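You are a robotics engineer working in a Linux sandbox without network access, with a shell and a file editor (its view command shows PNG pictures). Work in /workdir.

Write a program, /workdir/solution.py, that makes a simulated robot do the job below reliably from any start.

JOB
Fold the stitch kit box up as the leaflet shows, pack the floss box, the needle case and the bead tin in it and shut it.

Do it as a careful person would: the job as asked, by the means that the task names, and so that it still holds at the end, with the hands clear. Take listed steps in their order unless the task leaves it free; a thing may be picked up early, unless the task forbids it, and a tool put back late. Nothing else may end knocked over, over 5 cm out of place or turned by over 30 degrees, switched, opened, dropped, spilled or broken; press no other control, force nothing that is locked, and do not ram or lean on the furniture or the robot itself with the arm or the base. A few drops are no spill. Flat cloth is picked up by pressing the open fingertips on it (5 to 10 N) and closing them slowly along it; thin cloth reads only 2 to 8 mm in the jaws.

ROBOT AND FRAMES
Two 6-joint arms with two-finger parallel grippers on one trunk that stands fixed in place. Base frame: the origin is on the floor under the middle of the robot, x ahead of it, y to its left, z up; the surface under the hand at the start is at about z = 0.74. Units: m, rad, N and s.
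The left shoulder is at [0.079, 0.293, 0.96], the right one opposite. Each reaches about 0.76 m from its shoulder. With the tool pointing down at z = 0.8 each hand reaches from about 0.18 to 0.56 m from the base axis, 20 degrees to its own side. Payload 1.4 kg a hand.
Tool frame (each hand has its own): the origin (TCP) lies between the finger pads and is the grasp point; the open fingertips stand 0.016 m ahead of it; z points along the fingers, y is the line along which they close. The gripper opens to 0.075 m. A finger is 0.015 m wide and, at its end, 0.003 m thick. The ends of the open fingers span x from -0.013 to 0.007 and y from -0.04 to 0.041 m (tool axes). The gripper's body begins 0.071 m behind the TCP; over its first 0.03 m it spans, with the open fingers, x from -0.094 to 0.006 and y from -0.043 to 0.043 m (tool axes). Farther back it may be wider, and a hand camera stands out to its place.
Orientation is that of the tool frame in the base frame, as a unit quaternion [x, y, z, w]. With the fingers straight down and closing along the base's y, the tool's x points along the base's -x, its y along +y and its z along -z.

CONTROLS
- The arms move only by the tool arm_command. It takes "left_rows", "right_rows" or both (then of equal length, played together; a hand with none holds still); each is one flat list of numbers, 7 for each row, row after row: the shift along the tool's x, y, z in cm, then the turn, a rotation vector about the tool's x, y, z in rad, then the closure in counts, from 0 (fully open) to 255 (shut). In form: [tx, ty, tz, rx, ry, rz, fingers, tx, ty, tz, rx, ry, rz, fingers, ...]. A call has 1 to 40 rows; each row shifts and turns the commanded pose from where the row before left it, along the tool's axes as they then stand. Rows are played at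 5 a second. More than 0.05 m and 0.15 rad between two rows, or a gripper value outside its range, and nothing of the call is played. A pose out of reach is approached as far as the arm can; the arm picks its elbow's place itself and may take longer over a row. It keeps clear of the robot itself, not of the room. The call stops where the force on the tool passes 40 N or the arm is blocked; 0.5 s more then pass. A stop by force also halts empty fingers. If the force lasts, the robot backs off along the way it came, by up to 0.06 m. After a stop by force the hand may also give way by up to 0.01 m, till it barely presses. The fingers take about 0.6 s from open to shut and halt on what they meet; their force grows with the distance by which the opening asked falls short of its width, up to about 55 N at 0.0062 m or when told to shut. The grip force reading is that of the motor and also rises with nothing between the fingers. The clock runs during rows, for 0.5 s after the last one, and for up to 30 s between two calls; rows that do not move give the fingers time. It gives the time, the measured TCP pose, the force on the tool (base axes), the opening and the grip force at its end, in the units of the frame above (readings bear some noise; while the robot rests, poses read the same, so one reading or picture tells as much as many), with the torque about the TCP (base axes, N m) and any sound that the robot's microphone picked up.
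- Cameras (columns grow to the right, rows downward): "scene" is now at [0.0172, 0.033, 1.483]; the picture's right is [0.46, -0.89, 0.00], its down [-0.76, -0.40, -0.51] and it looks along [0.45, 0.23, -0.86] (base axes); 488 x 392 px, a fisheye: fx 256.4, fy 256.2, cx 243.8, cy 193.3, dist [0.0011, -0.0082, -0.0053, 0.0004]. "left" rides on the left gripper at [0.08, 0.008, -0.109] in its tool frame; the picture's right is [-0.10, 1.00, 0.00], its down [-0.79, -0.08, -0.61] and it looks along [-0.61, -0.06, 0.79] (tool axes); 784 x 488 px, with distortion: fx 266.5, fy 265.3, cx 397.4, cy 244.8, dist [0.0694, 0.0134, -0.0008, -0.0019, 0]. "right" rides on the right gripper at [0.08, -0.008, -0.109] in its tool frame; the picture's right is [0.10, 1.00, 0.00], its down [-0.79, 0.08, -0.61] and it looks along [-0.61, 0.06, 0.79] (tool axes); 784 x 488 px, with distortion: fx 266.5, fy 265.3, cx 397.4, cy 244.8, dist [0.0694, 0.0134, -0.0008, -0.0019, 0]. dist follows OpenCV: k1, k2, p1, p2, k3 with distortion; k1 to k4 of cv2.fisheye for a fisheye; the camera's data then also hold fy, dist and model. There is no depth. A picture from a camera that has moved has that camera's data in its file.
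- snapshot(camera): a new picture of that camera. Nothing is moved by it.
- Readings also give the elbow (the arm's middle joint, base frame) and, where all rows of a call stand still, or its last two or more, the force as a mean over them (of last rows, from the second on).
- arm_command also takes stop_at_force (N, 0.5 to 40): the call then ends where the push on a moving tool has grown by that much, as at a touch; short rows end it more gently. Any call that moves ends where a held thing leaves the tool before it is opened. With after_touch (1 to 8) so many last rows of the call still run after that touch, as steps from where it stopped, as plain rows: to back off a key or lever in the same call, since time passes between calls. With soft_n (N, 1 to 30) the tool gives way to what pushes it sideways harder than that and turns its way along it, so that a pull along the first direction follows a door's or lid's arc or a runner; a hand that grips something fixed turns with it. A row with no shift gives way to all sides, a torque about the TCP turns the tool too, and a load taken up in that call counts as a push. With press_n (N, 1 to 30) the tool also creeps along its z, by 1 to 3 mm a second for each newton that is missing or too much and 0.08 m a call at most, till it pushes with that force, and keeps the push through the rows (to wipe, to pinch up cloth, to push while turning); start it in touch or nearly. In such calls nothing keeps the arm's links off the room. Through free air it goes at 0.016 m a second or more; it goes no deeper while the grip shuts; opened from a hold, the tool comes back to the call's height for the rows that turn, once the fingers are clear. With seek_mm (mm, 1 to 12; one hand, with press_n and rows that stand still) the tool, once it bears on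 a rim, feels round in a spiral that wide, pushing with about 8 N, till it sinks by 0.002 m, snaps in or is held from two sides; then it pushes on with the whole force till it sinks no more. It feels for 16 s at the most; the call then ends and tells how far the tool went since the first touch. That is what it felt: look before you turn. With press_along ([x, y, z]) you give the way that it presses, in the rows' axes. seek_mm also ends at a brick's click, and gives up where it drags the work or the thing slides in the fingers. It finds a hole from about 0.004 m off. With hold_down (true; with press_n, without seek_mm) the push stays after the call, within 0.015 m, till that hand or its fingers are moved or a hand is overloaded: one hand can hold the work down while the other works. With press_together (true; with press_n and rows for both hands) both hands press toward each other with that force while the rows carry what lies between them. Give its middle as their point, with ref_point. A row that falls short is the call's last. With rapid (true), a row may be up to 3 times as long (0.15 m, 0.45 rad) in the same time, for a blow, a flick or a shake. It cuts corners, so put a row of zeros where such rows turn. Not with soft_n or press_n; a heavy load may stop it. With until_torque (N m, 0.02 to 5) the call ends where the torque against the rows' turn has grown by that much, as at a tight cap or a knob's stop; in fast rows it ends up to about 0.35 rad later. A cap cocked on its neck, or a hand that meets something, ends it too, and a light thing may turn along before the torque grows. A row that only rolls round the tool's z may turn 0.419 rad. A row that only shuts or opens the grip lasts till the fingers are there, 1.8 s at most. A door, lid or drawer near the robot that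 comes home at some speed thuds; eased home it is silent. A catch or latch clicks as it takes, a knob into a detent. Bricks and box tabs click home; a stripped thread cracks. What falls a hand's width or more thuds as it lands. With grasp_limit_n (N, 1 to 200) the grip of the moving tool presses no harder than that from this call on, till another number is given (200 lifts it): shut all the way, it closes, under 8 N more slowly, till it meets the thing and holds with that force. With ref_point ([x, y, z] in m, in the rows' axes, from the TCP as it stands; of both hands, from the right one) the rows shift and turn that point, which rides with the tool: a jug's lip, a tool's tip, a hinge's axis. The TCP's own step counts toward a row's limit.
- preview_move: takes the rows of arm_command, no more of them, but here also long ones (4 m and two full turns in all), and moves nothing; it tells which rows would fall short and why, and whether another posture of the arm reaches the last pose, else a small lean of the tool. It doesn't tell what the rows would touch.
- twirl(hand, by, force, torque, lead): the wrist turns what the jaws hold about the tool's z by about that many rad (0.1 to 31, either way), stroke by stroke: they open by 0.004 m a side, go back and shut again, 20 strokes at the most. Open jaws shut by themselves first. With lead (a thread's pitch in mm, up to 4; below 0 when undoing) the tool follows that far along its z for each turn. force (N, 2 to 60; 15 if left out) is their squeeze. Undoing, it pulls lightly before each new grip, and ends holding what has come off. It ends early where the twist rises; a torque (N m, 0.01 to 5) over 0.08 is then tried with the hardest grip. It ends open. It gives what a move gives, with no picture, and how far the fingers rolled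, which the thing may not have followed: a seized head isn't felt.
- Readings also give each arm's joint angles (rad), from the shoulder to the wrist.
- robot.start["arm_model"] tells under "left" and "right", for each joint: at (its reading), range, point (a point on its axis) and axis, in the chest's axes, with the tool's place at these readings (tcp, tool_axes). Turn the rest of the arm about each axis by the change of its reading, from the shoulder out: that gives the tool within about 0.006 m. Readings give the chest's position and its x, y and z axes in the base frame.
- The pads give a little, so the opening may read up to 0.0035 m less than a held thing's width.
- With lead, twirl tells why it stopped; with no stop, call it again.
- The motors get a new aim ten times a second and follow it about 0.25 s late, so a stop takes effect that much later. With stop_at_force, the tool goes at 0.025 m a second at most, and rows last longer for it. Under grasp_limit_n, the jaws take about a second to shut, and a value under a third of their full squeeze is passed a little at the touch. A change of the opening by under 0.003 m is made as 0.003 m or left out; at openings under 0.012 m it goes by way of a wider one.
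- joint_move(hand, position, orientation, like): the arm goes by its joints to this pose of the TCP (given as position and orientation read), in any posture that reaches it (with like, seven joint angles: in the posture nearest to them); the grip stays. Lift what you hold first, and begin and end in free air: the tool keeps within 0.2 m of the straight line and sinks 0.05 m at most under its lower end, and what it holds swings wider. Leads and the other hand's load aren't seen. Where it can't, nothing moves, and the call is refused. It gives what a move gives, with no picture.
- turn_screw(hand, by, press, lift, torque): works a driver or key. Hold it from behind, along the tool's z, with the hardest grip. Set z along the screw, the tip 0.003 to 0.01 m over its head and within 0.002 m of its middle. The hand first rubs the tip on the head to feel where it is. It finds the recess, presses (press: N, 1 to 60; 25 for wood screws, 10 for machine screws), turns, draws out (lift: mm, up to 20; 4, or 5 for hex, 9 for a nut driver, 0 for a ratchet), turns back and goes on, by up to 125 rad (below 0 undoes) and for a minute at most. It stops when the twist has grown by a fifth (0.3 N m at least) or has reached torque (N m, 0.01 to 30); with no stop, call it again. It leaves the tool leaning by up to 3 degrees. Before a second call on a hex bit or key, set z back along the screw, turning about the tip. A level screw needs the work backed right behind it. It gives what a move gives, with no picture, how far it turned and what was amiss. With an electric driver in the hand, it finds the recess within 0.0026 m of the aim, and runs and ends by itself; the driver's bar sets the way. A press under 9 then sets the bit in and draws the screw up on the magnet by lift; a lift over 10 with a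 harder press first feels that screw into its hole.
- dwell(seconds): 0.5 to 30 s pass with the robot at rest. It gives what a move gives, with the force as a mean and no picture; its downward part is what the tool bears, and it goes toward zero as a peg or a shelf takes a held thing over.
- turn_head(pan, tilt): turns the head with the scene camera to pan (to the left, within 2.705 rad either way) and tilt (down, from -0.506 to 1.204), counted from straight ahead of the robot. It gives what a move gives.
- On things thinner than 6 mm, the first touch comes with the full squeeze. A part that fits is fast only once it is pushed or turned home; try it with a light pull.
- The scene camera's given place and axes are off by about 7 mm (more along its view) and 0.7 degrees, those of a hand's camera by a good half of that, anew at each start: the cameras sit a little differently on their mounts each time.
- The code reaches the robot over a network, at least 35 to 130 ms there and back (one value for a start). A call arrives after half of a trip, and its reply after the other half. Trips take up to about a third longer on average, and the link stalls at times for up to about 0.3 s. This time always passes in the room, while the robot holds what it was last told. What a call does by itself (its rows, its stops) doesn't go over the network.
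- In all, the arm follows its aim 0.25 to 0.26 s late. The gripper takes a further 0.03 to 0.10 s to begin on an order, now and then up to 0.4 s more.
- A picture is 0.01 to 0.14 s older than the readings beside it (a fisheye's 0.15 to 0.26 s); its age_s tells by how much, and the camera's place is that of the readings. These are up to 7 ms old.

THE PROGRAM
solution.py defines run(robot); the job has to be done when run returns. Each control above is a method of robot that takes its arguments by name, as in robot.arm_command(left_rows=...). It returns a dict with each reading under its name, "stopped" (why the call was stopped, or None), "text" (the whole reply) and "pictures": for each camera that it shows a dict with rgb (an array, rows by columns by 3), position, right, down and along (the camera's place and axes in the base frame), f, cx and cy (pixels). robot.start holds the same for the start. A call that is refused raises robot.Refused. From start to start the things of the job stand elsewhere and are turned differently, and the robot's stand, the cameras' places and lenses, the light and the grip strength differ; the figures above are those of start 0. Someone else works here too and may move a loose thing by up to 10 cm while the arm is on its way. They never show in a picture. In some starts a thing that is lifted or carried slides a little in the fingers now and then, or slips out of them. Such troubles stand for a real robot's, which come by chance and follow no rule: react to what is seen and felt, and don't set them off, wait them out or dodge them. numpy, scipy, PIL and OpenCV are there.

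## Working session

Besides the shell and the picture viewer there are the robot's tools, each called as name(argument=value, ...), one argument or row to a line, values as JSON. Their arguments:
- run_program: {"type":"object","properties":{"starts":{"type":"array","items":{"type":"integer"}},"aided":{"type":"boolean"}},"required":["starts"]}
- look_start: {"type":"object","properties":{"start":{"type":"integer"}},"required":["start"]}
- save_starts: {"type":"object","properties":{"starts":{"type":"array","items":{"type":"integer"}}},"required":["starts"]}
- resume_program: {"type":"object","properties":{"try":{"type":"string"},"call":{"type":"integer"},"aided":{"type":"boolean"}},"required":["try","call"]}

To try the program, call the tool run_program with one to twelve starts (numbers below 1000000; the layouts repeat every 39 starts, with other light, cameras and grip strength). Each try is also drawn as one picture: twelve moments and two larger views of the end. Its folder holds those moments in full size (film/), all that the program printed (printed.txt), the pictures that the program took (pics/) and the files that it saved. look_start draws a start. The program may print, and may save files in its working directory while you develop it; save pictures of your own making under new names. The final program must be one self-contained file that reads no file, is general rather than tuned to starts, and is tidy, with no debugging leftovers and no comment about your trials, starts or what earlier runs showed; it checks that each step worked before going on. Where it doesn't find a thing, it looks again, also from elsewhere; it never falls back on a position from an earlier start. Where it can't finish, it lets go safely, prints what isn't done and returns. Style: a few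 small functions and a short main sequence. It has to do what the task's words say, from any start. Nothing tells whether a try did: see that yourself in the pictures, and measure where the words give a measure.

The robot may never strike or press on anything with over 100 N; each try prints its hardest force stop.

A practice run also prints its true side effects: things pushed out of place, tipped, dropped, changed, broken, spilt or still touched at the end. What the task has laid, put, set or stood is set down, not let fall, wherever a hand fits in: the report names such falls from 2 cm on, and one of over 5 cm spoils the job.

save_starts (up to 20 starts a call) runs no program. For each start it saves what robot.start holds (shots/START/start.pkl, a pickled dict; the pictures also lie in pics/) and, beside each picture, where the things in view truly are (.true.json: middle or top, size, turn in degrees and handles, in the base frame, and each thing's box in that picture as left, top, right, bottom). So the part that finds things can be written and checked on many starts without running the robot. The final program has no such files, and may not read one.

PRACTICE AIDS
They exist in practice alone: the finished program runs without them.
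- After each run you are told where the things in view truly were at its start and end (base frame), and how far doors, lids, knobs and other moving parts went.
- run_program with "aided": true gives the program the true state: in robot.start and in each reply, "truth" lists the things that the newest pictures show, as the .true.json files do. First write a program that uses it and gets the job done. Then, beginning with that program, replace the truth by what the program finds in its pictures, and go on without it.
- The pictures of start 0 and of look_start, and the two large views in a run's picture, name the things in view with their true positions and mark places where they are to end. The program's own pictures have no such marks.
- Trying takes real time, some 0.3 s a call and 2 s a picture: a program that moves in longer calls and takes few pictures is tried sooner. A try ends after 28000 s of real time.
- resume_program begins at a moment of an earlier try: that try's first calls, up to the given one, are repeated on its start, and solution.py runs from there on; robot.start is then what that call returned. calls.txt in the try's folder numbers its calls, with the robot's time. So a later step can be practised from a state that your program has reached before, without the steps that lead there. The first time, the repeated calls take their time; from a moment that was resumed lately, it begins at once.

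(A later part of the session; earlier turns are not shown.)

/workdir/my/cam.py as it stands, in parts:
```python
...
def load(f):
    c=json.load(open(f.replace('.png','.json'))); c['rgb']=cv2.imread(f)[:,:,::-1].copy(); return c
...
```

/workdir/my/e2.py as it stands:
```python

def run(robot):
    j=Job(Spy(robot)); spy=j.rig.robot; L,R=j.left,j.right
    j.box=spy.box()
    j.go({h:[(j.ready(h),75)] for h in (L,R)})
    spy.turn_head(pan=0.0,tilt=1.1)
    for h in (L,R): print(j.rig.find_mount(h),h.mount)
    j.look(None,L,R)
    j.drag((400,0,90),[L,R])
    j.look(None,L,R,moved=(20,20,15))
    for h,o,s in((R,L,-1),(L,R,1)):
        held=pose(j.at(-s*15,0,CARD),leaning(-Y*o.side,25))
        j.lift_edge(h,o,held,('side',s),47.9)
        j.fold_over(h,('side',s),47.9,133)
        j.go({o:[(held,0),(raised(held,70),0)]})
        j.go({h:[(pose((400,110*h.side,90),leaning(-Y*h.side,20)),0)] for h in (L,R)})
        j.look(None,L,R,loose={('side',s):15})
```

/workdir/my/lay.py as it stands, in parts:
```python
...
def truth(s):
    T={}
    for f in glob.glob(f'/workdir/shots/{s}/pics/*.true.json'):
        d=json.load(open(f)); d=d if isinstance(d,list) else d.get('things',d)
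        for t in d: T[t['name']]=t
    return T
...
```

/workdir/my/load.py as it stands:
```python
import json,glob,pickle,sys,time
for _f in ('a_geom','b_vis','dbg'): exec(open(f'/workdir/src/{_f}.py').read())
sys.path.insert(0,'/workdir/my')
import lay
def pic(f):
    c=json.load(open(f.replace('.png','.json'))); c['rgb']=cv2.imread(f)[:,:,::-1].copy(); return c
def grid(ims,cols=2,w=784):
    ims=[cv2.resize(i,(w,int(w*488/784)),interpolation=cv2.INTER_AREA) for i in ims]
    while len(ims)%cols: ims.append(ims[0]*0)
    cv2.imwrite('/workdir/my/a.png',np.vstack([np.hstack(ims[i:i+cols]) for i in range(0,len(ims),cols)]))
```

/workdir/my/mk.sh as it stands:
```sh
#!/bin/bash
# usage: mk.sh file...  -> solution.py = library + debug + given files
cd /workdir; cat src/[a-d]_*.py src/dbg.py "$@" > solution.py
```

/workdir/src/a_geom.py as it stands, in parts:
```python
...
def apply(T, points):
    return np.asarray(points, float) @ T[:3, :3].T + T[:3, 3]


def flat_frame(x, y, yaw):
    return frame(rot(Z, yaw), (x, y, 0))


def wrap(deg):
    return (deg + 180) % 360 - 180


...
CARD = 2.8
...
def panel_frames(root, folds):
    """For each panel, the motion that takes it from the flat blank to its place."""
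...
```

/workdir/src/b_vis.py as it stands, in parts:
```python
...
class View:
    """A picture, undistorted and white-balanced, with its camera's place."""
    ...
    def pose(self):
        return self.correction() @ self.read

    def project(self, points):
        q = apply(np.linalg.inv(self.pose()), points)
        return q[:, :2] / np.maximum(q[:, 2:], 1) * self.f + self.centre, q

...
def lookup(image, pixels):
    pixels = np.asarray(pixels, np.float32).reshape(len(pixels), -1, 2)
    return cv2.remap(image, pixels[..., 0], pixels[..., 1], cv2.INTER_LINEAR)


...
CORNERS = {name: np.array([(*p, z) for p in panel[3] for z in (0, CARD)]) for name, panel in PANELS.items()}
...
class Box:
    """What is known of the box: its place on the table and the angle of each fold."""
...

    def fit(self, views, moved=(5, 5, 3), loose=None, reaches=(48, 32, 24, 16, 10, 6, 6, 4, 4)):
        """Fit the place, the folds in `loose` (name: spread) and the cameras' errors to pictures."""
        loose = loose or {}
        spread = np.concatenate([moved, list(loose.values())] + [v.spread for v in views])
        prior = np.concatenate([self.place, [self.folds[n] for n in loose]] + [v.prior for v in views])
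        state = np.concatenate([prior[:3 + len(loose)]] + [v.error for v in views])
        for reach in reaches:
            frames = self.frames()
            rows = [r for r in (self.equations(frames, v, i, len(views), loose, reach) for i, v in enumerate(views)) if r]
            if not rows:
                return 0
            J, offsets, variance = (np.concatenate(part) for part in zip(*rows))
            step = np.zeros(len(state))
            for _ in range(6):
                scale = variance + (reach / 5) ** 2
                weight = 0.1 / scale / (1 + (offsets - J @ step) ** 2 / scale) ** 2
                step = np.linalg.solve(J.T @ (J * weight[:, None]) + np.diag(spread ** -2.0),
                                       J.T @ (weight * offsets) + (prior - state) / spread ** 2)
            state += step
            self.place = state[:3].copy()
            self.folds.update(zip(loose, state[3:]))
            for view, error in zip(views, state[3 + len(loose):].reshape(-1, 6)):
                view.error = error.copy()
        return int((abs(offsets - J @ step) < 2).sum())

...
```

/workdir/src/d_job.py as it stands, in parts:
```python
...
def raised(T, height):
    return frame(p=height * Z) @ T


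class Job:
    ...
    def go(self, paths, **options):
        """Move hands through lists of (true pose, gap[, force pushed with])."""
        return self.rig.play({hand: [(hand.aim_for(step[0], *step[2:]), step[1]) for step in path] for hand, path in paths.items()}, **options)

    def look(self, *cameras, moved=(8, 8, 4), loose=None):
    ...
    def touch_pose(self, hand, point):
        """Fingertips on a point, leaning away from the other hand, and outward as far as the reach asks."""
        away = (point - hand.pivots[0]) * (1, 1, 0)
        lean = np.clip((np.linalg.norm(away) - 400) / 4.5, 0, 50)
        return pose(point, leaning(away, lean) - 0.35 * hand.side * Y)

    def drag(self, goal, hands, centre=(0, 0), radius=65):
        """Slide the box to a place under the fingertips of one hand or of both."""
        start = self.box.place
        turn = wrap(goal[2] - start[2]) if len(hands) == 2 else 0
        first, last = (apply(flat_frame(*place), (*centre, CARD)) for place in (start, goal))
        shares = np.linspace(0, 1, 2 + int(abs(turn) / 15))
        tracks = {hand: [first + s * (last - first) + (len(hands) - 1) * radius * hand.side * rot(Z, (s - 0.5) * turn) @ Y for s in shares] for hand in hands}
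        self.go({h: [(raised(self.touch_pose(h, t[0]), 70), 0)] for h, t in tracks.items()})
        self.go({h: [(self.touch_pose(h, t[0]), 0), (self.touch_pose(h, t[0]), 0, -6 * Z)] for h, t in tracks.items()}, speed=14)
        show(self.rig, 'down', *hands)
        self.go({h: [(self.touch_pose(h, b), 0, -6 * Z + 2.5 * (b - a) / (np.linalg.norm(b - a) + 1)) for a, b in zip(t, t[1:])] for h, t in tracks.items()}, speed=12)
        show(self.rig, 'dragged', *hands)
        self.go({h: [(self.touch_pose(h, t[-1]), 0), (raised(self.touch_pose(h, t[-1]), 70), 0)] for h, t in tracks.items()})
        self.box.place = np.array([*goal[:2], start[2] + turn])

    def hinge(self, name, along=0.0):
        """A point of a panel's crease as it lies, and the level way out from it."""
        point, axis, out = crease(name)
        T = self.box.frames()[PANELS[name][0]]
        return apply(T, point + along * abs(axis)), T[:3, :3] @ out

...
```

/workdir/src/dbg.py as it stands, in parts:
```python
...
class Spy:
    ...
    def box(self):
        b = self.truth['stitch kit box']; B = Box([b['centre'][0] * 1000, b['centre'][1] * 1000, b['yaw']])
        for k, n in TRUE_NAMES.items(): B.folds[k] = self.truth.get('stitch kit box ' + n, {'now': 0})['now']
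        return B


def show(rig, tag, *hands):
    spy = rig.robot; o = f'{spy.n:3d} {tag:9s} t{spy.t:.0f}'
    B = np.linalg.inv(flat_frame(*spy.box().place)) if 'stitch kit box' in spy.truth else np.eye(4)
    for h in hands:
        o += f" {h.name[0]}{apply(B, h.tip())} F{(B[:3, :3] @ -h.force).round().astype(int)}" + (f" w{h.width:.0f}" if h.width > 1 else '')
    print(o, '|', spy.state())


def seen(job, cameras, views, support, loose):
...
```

```bash
cd /workdir; head -24 runs/025*/printed.txt; cat > my/fits.py <<'E'
import sys,glob,cv2,numpy as np
# fits.py RUN cols n1 n2 ... (no numbers: all)
d=glob.glob(f'/workdir/runs/{int(sys.argv[1]):03d}_*'+(sys.argv[1].split(':')[1] if ':' in sys.argv[1] else ''))[0] if ':' not in sys.argv[1] else glob.glob(f'/workdir/runs/*{sys.argv[1].split(":")[0]}*start{sys.argv[1].split(":")[1]}')[0]
cols=int(sys.argv[2]); fs=[f'{d}/fit{int(n):03d}.jpg' for n in sys.argv[3:]] or sorted(glob.glob(d+'/fit*.jpg'))[:12]
W={1:784,2:700,3:520,4:400}[cols]; ims=[]
for f in fs:
    im=cv2.resize(cv2.imread(f),(W,W*488//784),interpolation=cv2.INTER_AREA); cv2.putText(im,f[-7:-4],(5,18),0,0.6,(0,255,255),2); ims.append(im)
while len(ims)%cols: ims.append(ims[0]*0)
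cv2.imwrite('/workdir/my/a.png',np.vstack([np.hstack(ims[i:i+cols]) for i in range(0,len(ims),cols)]))
E
ls runs/025*/; python3 my/fits.py 25 3 5 6 7 13 14 15
```

```text
True [0.7 2.4 1.1]
True [-6.3  0.   0.9]
  7 look n956 place[432.6  49.5  -0.7] h[  5.9  -0.1 -14.4  -0.1  -0.1  -0.1] l[-3.6 -2.6  1.7 -1.1 -0.6 -1. ] r[-0.7  1.2 -0.1 -1.1 -0.2  0.4] | box[436.  48.   1.] -1 t0
  9 down      t10 l[41.9 49.1  4.2] F[-1  1 -6] r[-46.6 -46.1   6.2] F[  4   2 -10] | box[436.  48.   1.] -1 t0
 10 dragged   t14 l[-43.8  43.1   4. ] F[-7  3 -7] r[-16.6 -70.2   5.7] F[ 6  0 -7] | box[420.  24.   1.] 22 t0
 14 look n66 place[404.3  -0.4  92. ] h[  5.9  -0.1 -14.4  -0.1  -0.1  -0.1] l[-1.4 -2.9  0.4 -0.3 -0.  -1. ] r[-0.8  0.6 -0.3 -1.8  0.2  1.1] | box[420.  25.   2.] 22 t0
 17 look n17 place[404.6   1.   92.7] r[-0.9 -0.9 -1.  -1.1  0.5  0.3] | box[420.  25.   1.] 22 t0
 18 outside   t23 r[ -70.2 -145.5    4.6] F[ 0  0 -5] w20 l[-20.7   2.2  -1.1] F[  0   0 -21] | box[420.  25.   1.] 22 t0
 19 in        t26 r[-44.7 -90.6  10.1] F[-3  0  0] w20 l[-23.2  -0.4  -0.4] F[ -1  -5 -21] | box[420.  25.   1.] 22 t0
 20 a5        t29 r[-41.  -85.4  23.7] F[0 0 1] w20 l[-23.    0.5  -0.5] F[ -1  -5 -20] | box[420.  24.   1.] 22 t0
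 21 a10       t30 r[-37.6 -80.6  33.1] F[-3  0  1] w20 l[-22.9   0.4  -0.4] F[ -1  -5 -20] | box[420.  24.   1.] 22 t0
 22 a20       t32 r[-37.4 -77.7  37.3] F[0 0 1] w20 l[-22.9   0.4  -0.5] F[ -2  -5 -21] | box[420.  24.   1.] 22 t0
 23 a30       t33 r[-39.1 -74.2  40.2] F[2 0 1] w20 l[-22.9   0.3  -0.5] F[ -2  -6 -21] | box[420.  24.   1.] 22 t0
 24 a40       t34 r[-40.2 -72.8  42.1] F[1 0 0] w20 l[-22.9   0.3  -0.4] F[ -1  -5 -22] | box[420.  24.   1.] 22 t0
 25 a50       t35 r[-41.  -71.   43.4] F[1 0 0] w20 l[-22.9   0.3  -0.5] F[ -2  -5 -20] | box[420.  24.   1.] 22 t0
 26 back      t37 r[ -69.3 -150.9   35.6] F[-4  1  2] w20 l[-21.    2.5  -1. ] F[ -1   2 -21] | box[420.  24.   1.] 22 t0
 28 look n22 place[404.6  -0.   92.6] LS15 r[-0.6  0.3  0.3 -1.9 -0.1  0.3] | box[420.  24.   1.] 22 t0
 29 under     t41 r[ -60.6 -133.5    7.3] F[ 0  2 -3] | box[420.  25.   1.] 22 t0
 30 a30       t43 r[ -55.  -112.    40.9] F[-1  2  2] | box[420.  25.   1.] 22 t0
 31 a60       t44 r[-53.1 -95.6  51.3] F[ 2 -1 -1] | box[420.  25.   1.] 22 t0
 32 a90       t46 r[-50.4 -80.1  48.3] F[-2  1  1] | box[420.  25.   1.] 22 t0
 33 a110      t47 r[-47.1 -74.7  42.5] F[ 1  0 -1] | box[420.  25.   1.] 22 t0
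 34 a123      t48 r[-49.  -71.9  31.9] F[ 2 -1 -1] | box[420.  25.   1.] 22 t0
 35 a133      t49 r[-48.4 -70.6  23.8] F[ 2  0 -2] | box[420.  25.   1.] 22 t0
calls.txt
film
film.png
fit005.jpg
fit006.jpg
fit007.jpg
fit012.jpg
fit013.jpg
fit014.jpg
fit017.jpg
fit028.jpg
fit040.jpg
fit041.jpg
fit042.jpg
fit045.jpg
fit056.jpg
fit068.jpg
fit069.jpg
fit070.jpg
pics
printed.txt
solution.py[ WARN:0@0.037] global loadsave.cpp:275 findDecoder imread_('/workdir/runs/025_start4/fit015.jpg'): can't open/read file: check file path/integrity
Traceback (most recent call last):
  File "/workdir/my/fits.py", line 7, in <module>
    im=cv2.resize(cv2.imread(f),(W,W*488//784),interpolation=cv2.INTER_AREA); cv2.putText(im,f[-7:-4],(5,18),0,0.6,(0,255,255),2); ims.append(im)
cv2.error: OpenCV(4.12.0) /io/opencv/modules/imgproc/src/resize.cpp:4208: error: (-215:Assertion failed) !ssize.empty() in function 'resize'
```

```bash
cd /workdir; python3 my/fits.py 25 2 5 12 13 14
```

```text
(no output)
```

View /workdir/my/a.png

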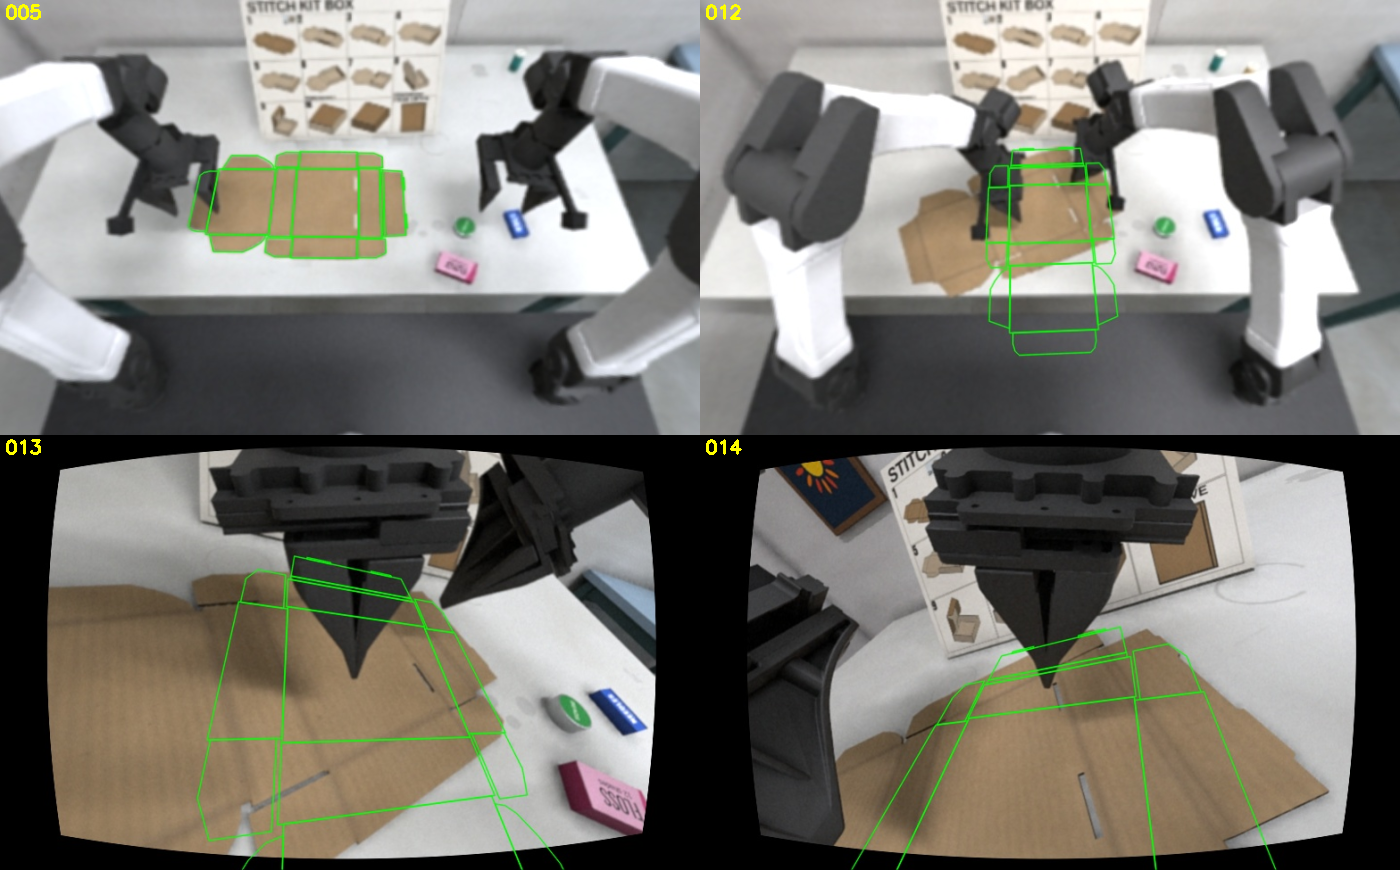

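```bash
cd /workdir; python3 - <<'E'
s=open('src/b_vis.py').read()
s=s.replace('''    def fit(self, views,''','''    def search(self, view, turns=range(0, 360, 5), cell=5):
        """Find the place afresh, by laying the outline over a plan of the table."""
        xs, ys = np.arange(-100, 1000, cell), np.arange(-700, 800, cell)
        plan = lookup(view.card, view.project(np.array([(x, y, 0) for x in xs for y in ys]))[0].reshape(len(xs), -1, 2))
        half, eye, best = 320 // cell, view.pose()[:3, 3], -np.inf
        for yaw in turns:
            shape = np.zeros((2 * half + 1,) * 2, np.uint8)
            for name, T in panel_frames(flat_frame(*self.place[:2], yaw), self.folds).items():
                points = apply(T, CORNERS[name])
                shadow = (eye + (points - eye) * eye[2] / (eye[2] - points[:, 2:]))[:, :2] - self.place[:2]
                cv2.fillConvexPoly(shape, cv2.convexHull(np.round(shadow[:, ::-1] / cell + half).astype(np.int32)), 1)
            pattern = 1.5 * shape - 0.5 * cv2.dilate(shape, np.ones((7, 7)))
            _, score, _, (j, i) = cv2.minMaxLoc(cv2.matchTemplate(plan, pattern.astype(np.float32), cv2.TM_CCORR))
            if score > best:
                best, place, share = score, (xs[i + half], ys[j + half], wrap(yaw)), score / shape.sum()
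        self.place = np.array(place, float)
        return share

    def fit(self, views,''')
open('src/b_vis.py','w').write(s)
s=open('src/d_job.py').read()
a=s.index('    def drag('); b=s.index('    def hinge(')
s=s[:a]+'''    def drag(self, goal, spots):
        """Slide the box to a place with fingertips pressed on it. spots: hand -> (u, v)"""
        start = self.box.place
        way = np.array([*(goal[:2] - start[:2]), wrap(goal[2] - start[2])])
        places = [start + s * way for s in np.linspace(0, 1, 2 + int(abs(way[2]) / 15))]
        tracks = {hand: [apply(flat_frame(*place), (*spot, CARD)) for place in places] for hand, spot in spots.items()}
        self.go({h: [(raised(self.touch_pose(h, t[0]), 60), 0)] for h, t in tracks.items()}, speed=40)
        self.go({h: [(self.touch_pose(h, t[0]), 0), (self.touch_pose(h, t[0]), 0, -5 * Z)] for h, t in tracks.items()}, speed=15)
        show(self.rig, 'down', *spots)
        self.go({h: [(self.touch_pose(h, b), 0, -5 * Z + 3.5 * (b - a) / (np.linalg.norm(b - a) + 1)) for a, b in zip(t, t[1:])] for h, t in tracks.items()}, speed=15)
        show(self.rig, 'dragged', *spots)
        self.go({h: [(self.touch_pose(h, t[-1]), 0), (raised(self.touch_pose(h, t[-1]), 60), 0)] for h, t in tracks.items()})
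        self.box.place = places[-1]

    def find_box(self):
        view = self.rig.view()
        share = self.box.search(view)
        support = self.box.fit([view], (8, 8, 4), reaches=(16, 10, 6, 4, 4))
        print('search', share); seen(self, [None], [view], support, None)

    def turn_blank(self, goal):
        """Turn the flat blank by two opposite ears, in strokes that keep the hands side by side."""
        for _ in range(6):
            left = wrap(goal[2] - self.box.place[2])
            if abs(left) < 8 and np.linalg.norm(goal[:2] - self.box.place[:2]) < 20:
                return True
            strokes = []
            for spot in ((110, 95), (-110, 95), (110, -95), (-110, -95)):
                bearing = wrap(np.degrees(np.arctan2(spot[1], spot[0])) + self.box.place[2] - 90)
                if abs(bearing) < 60:
                    turn = np.clip(bearing + left, -55, 55) - bearing
                    strokes.append((abs(left - turn) + 0.1 * abs(bearing + turn / 2), turn, spot))
            _, turn, spot = min(strokes)
            self.drag(np.array([*goal[:2], self.box.place[2] + turn]), {self.left: spot, self.right: -np.array(spot)})
            self.find_box()
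        return False

'''+s[b:]
open('src/d_job.py','w').write(s)
s=open('my/e2.py').read()
s=s.replace("j.box=spy.box()","j.box=Box((400,100,0))").replace("    j.look(None,L,R)\n    j.drag((400,0,90),[L,R])\n    j.look(None,L,R,moved=(20,20,15))","    j.find_box(); j.look(None,L,R)\n    j.turn_blank(np.array([378,0,90.]))")
open('my/e2.py','w').write(s)
E
cat > my/t9.py <<'E'
exec(open('/workdir/my/load.py').read())
for s in range(39):
    d=pickle.load(open(f'shots/{s}/start.pkl','rb')); T=lay.truth(s)['stitch kit box']
    b=Box((400,100,0)); v=View(d['pictures']['scene']); t=time.time(); sh=b.search(v); t=time.time()-t; n=b.fit([v],(8,8,4),reaches=(16,10,6,4,4))
    print(s,round(sh,2),n,b.place-[T['centre'][0]*1000,T['centre'][1]*1000,T['yaw']],round(t,1),end=' | ')
E
python3 my/t9.py; my/mk.sh my/e2.py
```

```text
0 0.9 382 [ 5.4 16.4 -0.1] 0.3 | 1 0.8 368 [ 4.5 -7.4 -0.5] 0.3 | 2 0.95 371 [ 1.8  3.5 -0.9] 0.3 | 3 0.73 342 [-3.3 -3.5  0.4] 0.3 | 4 0.42 277 [-17.5   2.    0.4] 0.3 | 5 1.02 419 [-0.4  2.4  1. ] 0.3 | 6 0.65 366 [-8.   7.5  0.6] 0.3 | 7 0.83 366 [ 2.  -6.2 -0.4] 0.2 | 8 0.64 364 [ 4.5 -3.9  0.5] 0.3 | 9 0.89 347 [  6.8 -13.6   0.3] 0.3 | 10 0.63 387 [-11.1   0.4   0.5] 0.2 | 11 0.7 401 [6.2 3.4 0.5] 0.2 | 12 0.95 362 [-0.6 -3.3  1. ] 0.3 | 13 0.71 354 [-3.7 -2.7  0. ] 0.3 | 14 0.9 366 [-2.  -3.7 -0.3] 0.3 | 15 0.66 371 [  1.7 -10.   -0.4] 0.3 | 16 0.84 356 [ 0.9  1.  -0.2] 0.3 | 17 0.93 410 [ 4.9  7.5 -0.3] 0.3 | 18 1.01 378 [ 8.  -8.2 -0.3] 0.3 | 19 0.36 272 [-4.2 -7.5  0.3] 0.3 | 20 0.82 362 [3.4 3.5 0.1] 0.3 | 21 0.88 365 [-3.5 -2.5 -0.5] 0.3 | 22 0.7 348 [-4.1  7.1 -0.1] 0.3 | 23 0.69 392 [ 4.9 -0.3  0.9] 0.3 | 24 0.84 341 [-1.1 15.1  0.5] 0.3 | 25 0.6 389 [ 4.3 10.6  0.3] 0.3 | 26 0.67 405 [ 5.3  7.7 -0.3] 0.3 | 27 0.88 356 [-12.   -1.5   1.4] 0.3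 | 28 0.95 397 [-4.4 11.2 -0.4] 0.3 | 29 0.74 371 [7.2 4.8 0.2] 0.3 | 30 0.7 347 [ 3.8 -2.8 -0. ] 0.3 | 31 0.64 407 [ 4.2 10.3  0.4] 0.3 | 32 0.74 385 [3.2 4.4 0.4] 0.3 | 33 0.83 377 [-2.7  4.9  0.5] 0.3 | 34 0.99 378 [-0.4  0.5  0.2] 0.3 | 35 0.82 397 [-2.6  2.2 -1. ] 0.3 | 36 0.72 339 [ -1.7 -15.3  -0.2] 0.3 | 37 0.82 388 [ 9.9 -5.5 -0.4] 0.3 | 38 0.33 237 [-8.3 -6.9  0.8] 0.3 | 
```

run_program(
  starts=[4,19,9],
  aided=true,
)

```text
start 4: the program ran to its end; ended at 113 s after 74 calls; force stops 0; side effects: none; picture: runs/026_start4/film.png
truly, at the start (base frame, m): stitch kit box middle [0.436, 0.048, 0.741], turned -1.0 degrees; floss box middle [0.277, -0.214, 0.75], turned 67.0 degrees; stitch kit box inside top [0.436, 0.05, 0.743], turned -1.0 degrees; needle case middle [0.373, -0.355, 0.748], turned 9.0 degrees; bead tin middle [0.365, -0.244, 0.749], turned 149.0 degrees; stitch kit box left side middle [0.325, 0.05, 0.741], turned to 0.0 degrees (shut 90.0, open 0.0); stitch kit box left front ear middle [0.323, -0.047, 0.741], turned to -0.0 degrees (shut 90.0, open 0.0); stitch kit box left back ear middle [0.327, 0.145, 0.741], turned to 0.0 degrees (shut 90.0, open 0.0); stitch kit box front wall middle [0.434, -0.047, 0.741], turned to -0.0 degrees (shut 90.0, open 0.0); stitch kit box wall top middle [0.433, -0.075, 0.741], turned to -0.0 degrees (shut 90.0, open 0.0); stitch kit box inner wall middle [0.433, -0.102, 0.741], turned to 0.0 degrees (shut 90.0, open 0.0); stitch kit box back wall middle [0.437, 0.144, 0.741], turned to -0.0 degrees (shut 90.0, open 0.0); stitch kit box left lid wing middle [0.339, 0.239, 0.741], turned to 0.0 degrees (shut 90.0, open 0.0); stitch kit box right side middle [0.546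, 0.046, 0.741], turned to 0.0 degrees (shut 90.0, open 0.0); stitch kit box lid middle [0.439, 0.235, 0.741], turned to -0.0 degrees (shut 90.0, open 0.0); stitch kit box right front ear middle [0.544, -0.051, 0.741], turned to -0.0 degrees (shut 90.0, open 0.0)
truly, at the end (base frame, m): stitch kit box middle [0.383, 0.0, 0.741], turned 89.0 degrees; floss box middle [0.277, -0.214, 0.75], turned 67.0 degrees; stitch kit box inside top [0.381, 0.0, 0.743], turned 89.0 degrees; needle case middle [0.373, -0.355, 0.748], turned 9.0 degrees; bead tin middle [0.365, -0.244, 0.749], turned 149.0 degrees; stitch kit box left side middle [0.382, -0.093, 0.765], turned to 74.3 degrees (shut 90.0, open 0.0); stitch kit box right side middle [0.385, 0.11, 0.746], turned to 10.8 degrees (shut 90.0, open 0.0); stitch kit box left front ear middle [0.479, -0.095, 0.765], turned to 0.0 degrees (shut 90.0, open 0.0); stitch kit box right front ear middle [0.482, 0.108, 0.746], turned to 0.2 degrees (shut 90.0, open 0.0); stitch kit box left back ear middle [0.286, -0.092, 0.765], turned to 0.1 degrees (shut 90.0, open 0.0); stitch kit box right back ear middle [0.29, 0.111, 0.746], turned to 0.1 degrees (shut 90.0, open 0.0); stitch kit box front wall middle [0.479, -0.002, 0.742], turned to 0.0 degrees (shut 90.0, open 0.0); stitch kit box wall top middle [0.506, -0.002, 0.742], turned to -0.0 degrees (shut 90.0, open 0.0); stitch kit box back wall middle [0.287, 0.001, 0.742], turned to 0.1 degrees (shut 90.0, open 0.0); stitch kit box inner wall middle [0.533, -0.003, 0.742], turned to -0.0 degrees (shut 90.0, open 0.0); stitch kit box left lid wing middle [0.192, -0.097, 0.741], turned to 0.0 degrees (shut 90.0, open 0.0)
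truly, parts that move: stitch kit box left side turns from 90 (shut) to 0 (open) degrees: 0 at the start, 0 to 127.7 on the way, 74.3 at the end; stitch kit box left front ear turns from 90 (shut) to 0 (open) degrees: -0 at the start, -0.1 to -0 on the way, 0 at the end; stitch kit box left back ear turns from 90 (shut) to 0 (open) degrees: 0 at the start, 0 to 0.1 on the way, 0.1 at the end; stitch kit box front wall turns from 90 (shut) to 0 (open) degrees: -0 at the start, -0 to 0.1 on the way, 0 at the end; stitch kit box wall top turns from 90 (shut) to 0 (open) degrees: -0 at the start, -0 to -0 on the way, -0 at the end; stitch kit box inner wall turns from 90 (shut) to 0 (open) degrees: 0 at the start, 0 to 0 on the way, -0 at the end; stitch kit box back wall turns from 90 (shut) to 0 (open) degrees: -0 at the start, -0 to 0.2 on the way, 0.1 at the end; stitch kit box left lid wing turns from 90 (shut) to 0 (open) degrees: 0 at the start, 0 to 0 on the way, 0 at the end
9.7   2.4  89.4] LS74 h[  4.7   0.5 -13.9  -0.1  -0.1  -0. ] l[-4.3  3.5  0.4 -1.2 -0.  -1.2] r[-1.   1.4 -0.9 -1.6 -0.   0.8] | box[383.   0.   1.] 89 t0 LS74
 49 look n97 place[379.7   1.3  89.6] l[-3.   3.6 -0.5 -1.5  0.2 -0.9] | box[383.   0.   1.] 89 t0 LS74
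 50 outside   t75 l[138.4   6.9   0.3] F[-2 -1 -4] w20 r[-14.9   5.4   1.6] F[  0  -1 -23] | box[383.   0.   1.] 89 t0 LS74
 51 in        t78 l[121.4   6.2   1.7] F[-10  -3  -2] w21 r[-12.2   6.4   2.5] F[  5   1 -23] | box[383.   0.   1.] 89 t0 LS74
 52 a5        t81 l[120.8   5.7   6.2] F[-10   0   3] w21 r[-12.4   6.5   2.5] F[  5   1 -23] | box[383.   0.   1.] 89 t0 LS74 RS5
 53 a10       t82 l[120.2   5.7  11.5] F[-10   0   3] w21 r[-12.5   6.5   2.5] F[  4   1 -23] | box[383.   0.   1.] 89 t0 LS74 RS11
 54 a20       t84 l[118.9   5.7  16.5] F[-9  0  3] w21 r[-12.5   6.5   2.5] F[  5   1 -24] | box[383.   0.   1.] 89 t0 LS74 RS18
 55 a30       t85 l[116.8   5.5  21.5] F[-11   0   2] w21 r[-12.4   6.4   2.5] F[  6   1 -23] | box[383.   0.   1.] 89 t0 LS74 RS24
 56 a40       t86 l[79.7  4.9 32.6] F[-1 -2  2] w20 r[-12.3   6.4   2.5] F[  4   0 -22] | box[383.   0.   1.] 89 t0 LS74 RS8
 57 a50       t87 l[59.5 -2.5 44.1] F[1 1 1] w20 r[-12.3   6.4   2.5] F[  5   0 -22] | box[383.   0.   1.] 89 t0 LS74 RS8
 58 back      t89 l[144.3   4.9  35.5] F[-1 -2  0] w20 r[-15.8   6.4   1.1] F[ -1   1 -22] | box[383.   0.   1.] 89 t0 LS74 RS8
 60 look n88 place[379.2   1.8  89.9] RS20 l[-1.6  2.   0.4 -1.7 -0.9 -0.7] | box[383.   0.   1.] 89 t0 LS74 RS8
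 61 under     t93 l[133.    2.2   3.3] F[-7  0 -1] | box[383.   0.   1.] 89 t0 LS74 RS6
 62 a30       t95 l[103.3   2.8  38.8] F[ 0 -5 -1] | box[383.   0.   1.] 89 t0 LS74 RS11
 63 a60       t96 l[87.4  4.7 52.1] F[-1  2  1] | box[383.   0.   1.] 89 t0 LS74 RS11
 64 a90       t98 l[71.9  6.5 49.8] F[-1 -6 -1] | box[383.   0.   1.] 89 t0 LS74 RS11
 65 a110      t99 l[65.5  4.9 44.9] F[-1 -5 -2] | box[383.   0.   1.] 89 t0 LS74 RS11
 66 a123      t100 l[62.6  9.4 34. ] F[ 0 -2  0] | box[383.   0.   1.] 89 t0 LS74 RS11
 67 a133      t101 l[61.4  8.7 26.4] F[-1 -2 -1] | box[383.   0.   1.] 89 t0 LS74 RS11
 68 dwelt     t107 l[61.2  8.7 26.5] F[-1 -2 -2] | box[383.   0.   1.] 89 t0 LS74 RS11
 69 off       t109 l[133.3   9.2  67.4] F[ 1 -1  2] | box[383.   0.   1.] 89 t0 LS74 RS11
 74 look n342 place[379.8   2.   89.5] RS91 h[  4.7   0.5 -13.9  -0.1  -0.1  -0. ] l[-1.9  1.2  0.1 -0.9 -0.  -0.8] r[-3.6 -1.6  0.5  0.3  0.8  1.8] | box[383.   0.   1.] 89 t0 LS74 RS11

start 19: the program ran to its end; ended at 106 s after 74 calls; force stops 0; side effects: none; picture: runs/026_start19/film.png
truly, at the start (base frame, m): stitch kit box middle [0.433, 0.048, 0.741], turned -1.0 degrees; floss box middle [0.342, -0.232, 0.75], turned 161.0 degrees; stitch kit box inside top [0.433, 0.05, 0.743], turned -1.0 degrees; needle case middle [0.529, -0.203, 0.748], turned -123.0 degrees; bead tin middle [0.316, -0.334, 0.749], turned -19.0 degrees; stitch kit box left side middle [0.322, 0.049, 0.741], turned to 0.0 degrees (shut 90.0, open 0.0); stitch kit box left front ear middle [0.321, -0.049, 0.741], turned to -0.0 degrees (shut 90.0, open 0.0); stitch kit box left back ear middle [0.323, 0.144, 0.741], turned to 0.0 degrees (shut 90.0, open 0.0); stitch kit box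 front wall middle [0.432, -0.048, 0.741], turned to -0.0 degrees (shut 90.0, open 0.0); stitch kit box wall top middle [0.432, -0.075, 0.741], turned to -0.0 degrees (shut 90.0, open 0.0); stitch kit box back wall middle [0.434, 0.144, 0.741], turned to -0.0 degrees (shut 90.0, open 0.0); stitch kit box inner wall middle [0.432, -0.102, 0.741], turned to 0.0 degrees (shut 90.0, open 0.0); stitch kit box left lid wing middle [0.334, 0.238, 0.741], turned to 0.0 degrees (shut 90.0, open 0.0); stitch kit box lid middle [0.435, 0.234, 0.741], turned to 0.0 degrees (shut 90.0, open 0.0); stitch kit box right side middle [0.544, 0.047, 0.741], turned to 0.0 degrees (shut 90.0, open 0.0); stitch kit box right front ear middle [0.543, -0.051, 0.741], turned to -0.0 degrees (shut 90.0, open 0.0)
truly, at the end (base frame, m): stitch kit box middle [0.378, 0.002, 0.742], turned 90.0 degrees; floss box middle [0.342, -0.232, 0.75], turned 161.0 degrees; stitch kit box inside top [0.376, 0.002, 0.743], turned 90.0 degrees; needle case middle [0.529, -0.203, 0.748], turned -123.0 degrees; bead tin middle [0.316, -0.334, 0.749], turned -19.0 degrees; stitch kit box left side middle [0.377, -0.091, 0.765], turned to 74.3 degrees (shut 90.0, open 0.0); stitch kit box right side middle [0.378, 0.094, 0.765], turned to 75.7 degrees (shut 90.0, open 0.0); stitch kit box left front ear middle [0.474, -0.092, 0.765], turned to 0.0 degrees (shut 90.0, open 0.0); stitch kit box right front ear middle [0.476, 0.094, 0.765], turned to 0.2 degrees (shut 90.0, open 0.0); stitch kit box left back ear middle [0.282, -0.09, 0.765], turned to 0.2 degrees (shut 90.0, open 0.0); stitch kit box right back ear middle [0.283, 0.095, 0.765], turned to 0.1 degrees (shut 90.0, open 0.0); stitch kit box front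 wall middle [0.473, 0.001, 0.742], turned to 0.0 degrees (shut 90.0, open 0.0); stitch kit box wall top middle [0.501, 0.001, 0.742], turned to -0.0 degrees (shut 90.0, open 0.0); stitch kit box back wall middle [0.282, 0.003, 0.742], turned to 0.0 degrees (shut 90.0, open 0.0); stitch kit box inner wall middle [0.528, 0.001, 0.742], turned to -0.0 degrees (shut 90.0, open 0.0); stitch kit box left lid wing middle [0.188, -0.097, 0.742], turned to 0.0 degrees (shut 90.0, open 0.0)
truly, parts that move: stitch kit box left side turns from 90 (shut) to 0 (open) degrees: 0 at the start, 0 to 127.7 on the way, 74.3 at the end; stitch kit box left front ear turns from 90 (shut) to 0 (open) degrees: -0 at the start, -0 to -0 on the way, 0 at the end; stitch kit box left back ear turns from 90 (shut) to 0 (open) degrees: 0 at the start, 0 to 0.2 on the way, 0.2 at the end; stitch kit box front wall turns from 90 (shut) to 0 (open) degrees: -0 at the start, -0 to 0.1 on the way, 0 at the end; stitch kit box wall top turns from 90 (shut) to 0 (open) degrees: -0 at the start, -0 to -0 on the way, -0 at the end; stitch kit box back wall turns from 90 (shut) to 0 (open) degrees: -0 at the start, -0 to 0.1 on the way, 0 at the end; stitch kit box inner wall turns from 90 (shut) to 0 (open) degrees: 0 at the start, 0 to 0 on the way, -0 at the end; stitch kit box left lid wing turns from 90 (shut) to 0 (open) degrees: 0 at the start, 0 to 0 on the way, 0 at the end
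89.6] LS74 h[-0.3  1.3 -6.3  0.1 -0.   0.1] l[-0.5 -5.6 -0.  -1.6 -2.7 -0.3] r[ 2.4 -1.3  1.7  0.1 -0.2 -3.3] | box[378.   2.   1.] 90 t0 LS74
 49 look n93 place[377.   -0.2  89.7] l[ 0.2 -4.7 -0.4 -1.9 -2.8  0. ] | box[377.   2.   1.] 90 t0 LS74
 50 outside   t70 l[133.8  -0.1   0.9] F[-1 -1 -4] w20 r[-22.4   1.1   1.1] F[  0  -2 -23] | box[377.   2.   1.] 90 t0 LS74
 51 in        t73 l[119.1  -1.1   1.8] F[-12  -4  -3] w21 r[-19.7   1.7   1.5] F[  7  -1 -23] | box[377.   2.   1.] 90 t0 LS74
 52 a5        t75 l[118.9  -1.5   4.8] F[-10   0   3] w21 r[-19.8   1.8   1.5] F[  6  -2 -23] | box[377.   2.   1.] 90 t0 LS74 RS4
 53 a10       t77 l[118.   -0.2  10.6] F[-10   0   1] w21 r[-19.8   2.8   1.5] F[  6  -1 -23] | box[378.   2.   1.] 90 t0 LS74 RS10
 54 a20       t78 l[117.8  -0.3  15.5] F[-11   0   2] w21 r[-18.8   2.8   1.5] F[  7  -1 -23] | box[378.   1.   1.] 90 t0 LS74 RS16
 55 a30       t79 l[116.   -0.4  20.8] F[-9  2  4] w21 r[-18.8   2.8   1.5] F[  8  -2 -22] | box[378.   1.   1.] 90 t0 LS74 RS23
 56 a40       t80 l[114.5  -0.   24.9] F[-10  -1   1] w21 r[-18.8   2.8   1.5] F[  7  -2 -22] | box[378.   1.   1.] 90 t0 LS74 RS28
 57 a50       t81 l[111.8  -0.3  29.3] F[-10   1   0] w21 r[-18.8   2.7   1.5] F[  7  -1 -23] | box[378.   1.   1.] 90 t0 LS74 RS35
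 58 back      t83 l[142.6   2.8  33.9] F[ 2  2 -1] w20 r[-20.1   2.7   1. ] F[  2  -1 -22] | box[378.   1.   1.] 90 t0 LS74 RS12
 60 look n107 place[376.7  -0.3  90. ] RS20 l[ 0.4 -3.2 -0.6 -0.9 -3.3 -0. ] | box[378.   1.   1.] 90 t0 LS74 RS12
 61 under     t87 l[128.4   2.3   0.9] F[-6  3 -2] | box[378.   1.   1.] 90 t0 LS74 RS10
 62 a30       t89 l[118.7   1.6  22.3] F[-6  1  3] | box[378.   1.   1.] 90 t0 LS74 RS39
 63 a60       t90 l[99.6  1.5 36.8] F[-4  2  2] | box[378.   1.   1.] 90 t0 LS74 RS70
 64 a90       t91 l[81.3  1.8 38.8] F[-3 -3  0] | box[378.   1.   1.] 90 t0 LS74 RS96
 65 a110      t92 l[69.7  2.2 38.2] F[-4  1 -1] | box[378.   1.   1.] 90 t0 LS74 RS112
 66 a123      t93 l[63.3  2.2 34.4] F[-3 -2 -2] | box[378.   1.   1.] 90 t0 LS74 RS122
 67 a133      t94 l[58.6  2.2 31.2] F[-3  2 -1] | box[378.   1.   1.] 90 t0 LS74 RS129
 68 dwelt     t101 l[58.4  2.2 30.9] F[-1 -1 -4] | box[378.   1.   1.] 90 t0 LS74 RS130
 69 off       t102 l[130.7   5.1  67. ] F[ 1 -1  2] | box[378.   1.   1.] 90 t0 LS74 RS76
 74 look n454 place[377.   -0.8  89.6] RS75 h[-0.3  1.3 -6.3  0.1 -0.   0.1] l[ 0.8 -3.8  1.5 -1.8 -2.6 -0.8] r[ 1.7 -0.1  1.3 -0.1  0.1 -3. ] | box[378.   2.   2.] 90 t0 LS74 RS76

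start 9: the program ran to its end; ended at 116 s after 74 calls; force stops 1, the hardest at 40 N; side effects: none; picture: runs/026_start9/film.png
truly, at the start (base frame, m): stitch kit box middle [0.367, 0.091, 0.741], turned 5.0 degrees; floss box middle [0.341, -0.247, 0.75], turned 162.0 degrees; stitch kit box inside top [0.367, 0.093, 0.743], turned 5.0 degrees; needle case middle [0.264, -0.377, 0.748], turned 103.0 degrees; bead tin middle [0.438, -0.185, 0.749], turned 46.0 degrees; stitch kit box left side middle [0.257, 0.081, 0.741], turned to 0.0 degrees (shut 90.0, open 0.0); stitch kit box front wall middle [0.376, -0.004, 0.741], turned to -0.0 degrees (shut 90.0, open 0.0); stitch kit box back wall middle [0.359, 0.186, 0.741], turned to -0.0 degrees (shut 90.0, open 0.0); stitch kit box left front ear middle [0.266, -0.016, 0.741], turned to -0.0 degrees (shut 90.0, open 0.0); stitch kit box left back ear middle [0.249, 0.176, 0.741], turned to 0.0 degrees (shut 90.0, open 0.0); stitch kit box wall top middle [0.378, -0.032, 0.741], turned to -0.0 degrees (shut 90.0, open 0.0); stitch kit box inner wall middle [0.381, -0.058, 0.741], turned to 0.0 degrees (shut 90.0, open 0.0); stitch kit box right side middle [0.477, 0.101, 0.741], turned to 0.0 degrees (shut 90.0, open 0.0); stitch kit box right front ear middle [0.486, 0.004, 0.741], turned to -0.0 degrees (shut 90.0, open 0.0); stitch kit box right back ear middle [0.469, 0.196, 0.741], turned to 0.0 degrees (shut 90.0, open 0.0); stitch kit box lid middle [0.351, 0.277, 0.741], turned to 0.0 degrees (shut 90.0, open 0.0)
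truly, at the end (base frame, m): stitch kit box middle [0.383, 0.006, 0.741], turned 87.0 degrees; floss box middle [0.341, -0.247, 0.75], turned 162.0 degrees; stitch kit box inside top [0.381, 0.006, 0.743], turned 87.0 degrees; needle case middle [0.264, -0.377, 0.748], turned 103.0 degrees; bead tin middle [0.438, -0.185, 0.749], turned 46.0 degrees; stitch kit box right side middle [0.388, 0.1, 0.765], turned to 73.3 degrees (shut 90.0, open 0.0); stitch kit box left side middle [0.377, -0.104, 0.742], turned to 0.1 degrees (shut 90.0, open 0.0); stitch kit box right front ear middle [0.485, 0.094, 0.765], turned to 0.0 degrees (shut 90.0, open 0.0); stitch kit box left front ear middle [0.474, -0.109, 0.742], turned to 0.0 degrees (shut 90.0, open 0.0); stitch kit box right back ear middle [0.293, 0.105, 0.764], turned to 0.1 degrees (shut 90.0, open 0.0); stitch kit box left back ear middle [0.282, -0.099, 0.742], turned to 0.3 degrees (shut 90.0, open 0.0); stitch kit box front wall middle [0.479, 0.001, 0.742], turned to 0.0 degrees (shut 90.0, open 0.0); stitch kit box back wall middle [0.287, 0.011, 0.742], turned to 0.0 degrees (shut 90.0, open 0.0); stitch kit box wall top middle [0.506, 0.0, 0.742], turned to -0.0 degrees (shut 90.0, open 0.0); stitch kit box inner wall middle [0.533, -0.002, 0.742], turned to 0.0 degrees (shut 90.0, open 0.0); stitch kit box right lid wing middle [0.199, 0.116, 0.742], turned to 0.1 degrees (shut 90.0, open 0.0)
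truly, parts that move: stitch kit box left side turns from 90 (shut) to 0 (open) degrees: 0 at the start, 0 to 12.6 on the way, 0.1 at the end; stitch kit box front wall turns from 90 (shut) to 0 (open) degrees: -0 at the start, -0 to -0 on the way, 0 at the end; stitch kit box back wall turns from 90 (shut) to 0 (open) degrees: -0 at the start, -0 to 0.1 on the way, 0 at the end; stitch kit box left front ear turns from 90 (shut) to 0 (open) degrees: -0 at the start, -0 to -0 on the way, 0 at the end; stitch kit box left back ear turns from 90 (shut) to 0 (open) degrees: 0 at the start, 0 to 0.3 on the way, 0.3 at the end; stitch kit box wall top turns from 90 (shut) to 0 (open) degrees: -0 at the start, -0 to -0 on the way, -0 at the end; stitch kit box inner wall turns from 90 (shut) to 0 (open) degrees: 0 at the start, 0 to 0 on the way, 0 at the end; stitch kit box right side turns from 90 (shut) to 0 (open) degrees: 0 at the start, 0 to 126.3 on the way, 73.3 at the end
41 off       t66 r[-130.7   -7.4   66.7] F[-2  4  1] | box[383.   7.   1.] 87 t0
 46 look n424 place[389.    3.9  87.2] LS103 h[-4.6 -1.2 10.8  0.2  0.  -0.1] l[ 0.6 -3.5  4.  -0.6 -1.5  0.7] r[ 0.6 -0.6 -1.2 -2.  -0.3  2.7] | box[383.   7.   1.] 87 t0
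 49 look n91 place[387.4   4.3  87.4] l[ 2.  -2.8  1.4 -0.1 -2.   1.2] | box[383.   7.   1.] 87 t0
 50 outside   t77 l[135.4  -0.8   3.1] F[-1  0 -6] w20 r[-20.3 -13.7   0.6] F[ -1  -1 -24] | box[383.   7.   1.] 87 t0
 51 in        t80 l[118.   -2.5   4.2] F[-11  -3  -5] w21 r[-17.  -12.2   1.1] F[  4   0 -24] | box[383.   7.   1.] 87 t0
 52 a5        t83 l[117.7  -2.5   4.9] F[-9  3  1] w21 r[-17.1 -12.1   1.1] F[  4   1 -23] | box[383.   7.   1.] 87 t0
 53 a10       t84 l[117.3  -2.6   9.2] F[-10   1   2] w21 r[-17.2 -12.1   1.1] F[  4   0 -23] | box[383.   7.   1.] 87 t0 RS5
 54 a20       t86 l[116.8  -2.6  12.8] F[-10   0   3] w21 r[-17.2 -12.1   1.1] F[  4   1 -24] | box[383.   7.   1.] 87 t0 RS10
 55 a30       t87 l[116.2  -2.8  15.3] F[-11  -1   3] w21 r[-17.2 -12.1   1.1] F[  5   2 -23] | box[383.   7.   1.] 87 t0 RS13
 56 a40       t88 l[115.6  -2.3  17.9] F[-11   0   2] w21 r[-17.3 -12.1   1.1] F[  4   0 -24] | box[383.   7.   1.] 87 t0 RS16
 57 a50       t89 l[114.6  -2.2  20.4] F[-13  -1   1] w21 r[-17.3 -12.1   1.1] F[  5   1 -25] | box[383.   7.   1.] 87 t0 RS20
 58 back      t91 l[139.6  -0.3  31.9] F[1 2 3] w20 r[-20.4 -12.1  -0.2] F[  0   1 -24] | box[383.   7.   1.] 87 t0 RS4
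 60 look n53 place[387.6   6.8  87.2] RS10 l[ 1.2 -4.6  2.5  0.9 -1.4  1. ] | box[383.   7.   1.] 87 t0 RS4
 61 under     t95 l[128.3  -5.2   4.7] F[-7  2 -3] | box[383.   7.   1.] 87 t0 RS4
 62 a30       t97 l[125.5  -5.   17.2] F[-6 -1  3] | box[383.   7.   1.] 87 t0 RS18
 63 a60       t98 l[111.9  -4.7  35.1] F[-9  2 -4] | box[383.   6.   1.] 87 t0 RS48
 64 a90       t100 l[85.3 -2.9 38.3] F[-5  2 -1] | box[383.   6.   1.] 87 t0 RS87
 65 a110      t101 l[75.1 -1.5 34.7] F[-5  2 -3] | box[383.   6.   1.] 87 t0 RS105
 66 a123      t102 l[73.9  0.2 27.1] F[-4  0 -2] | box[383.   6.   1.] 87 t0 RS112
 67 a133      t103 l[70.3 -0.2 23.3] F[-5  4 -2] | box[383.   6.   1.] 87 t0 RS124
 68 dwelt     t110 l[69.8 -0.1 22.9] F[-5  1 -4] | box[383.   6.   1.] 87 t0 RS126
 69 off       t112 l[133.4   3.8  65.7] F[ 1 -1  1] | box[383.   6.   1.] 87 t0 RS73
 74 look n361 place[388.1   3.8  87.1] RS73 h[-4.6 -1.3 10.8  0.2  0.  -0.1] l[ 1.  -2.5  4.  -0.9 -1.5 -0.1] r[ 0.3  0.6 -1.7 -2.   0.   3. ] | box[383.   6.   1.] 87 t0 RS73
```

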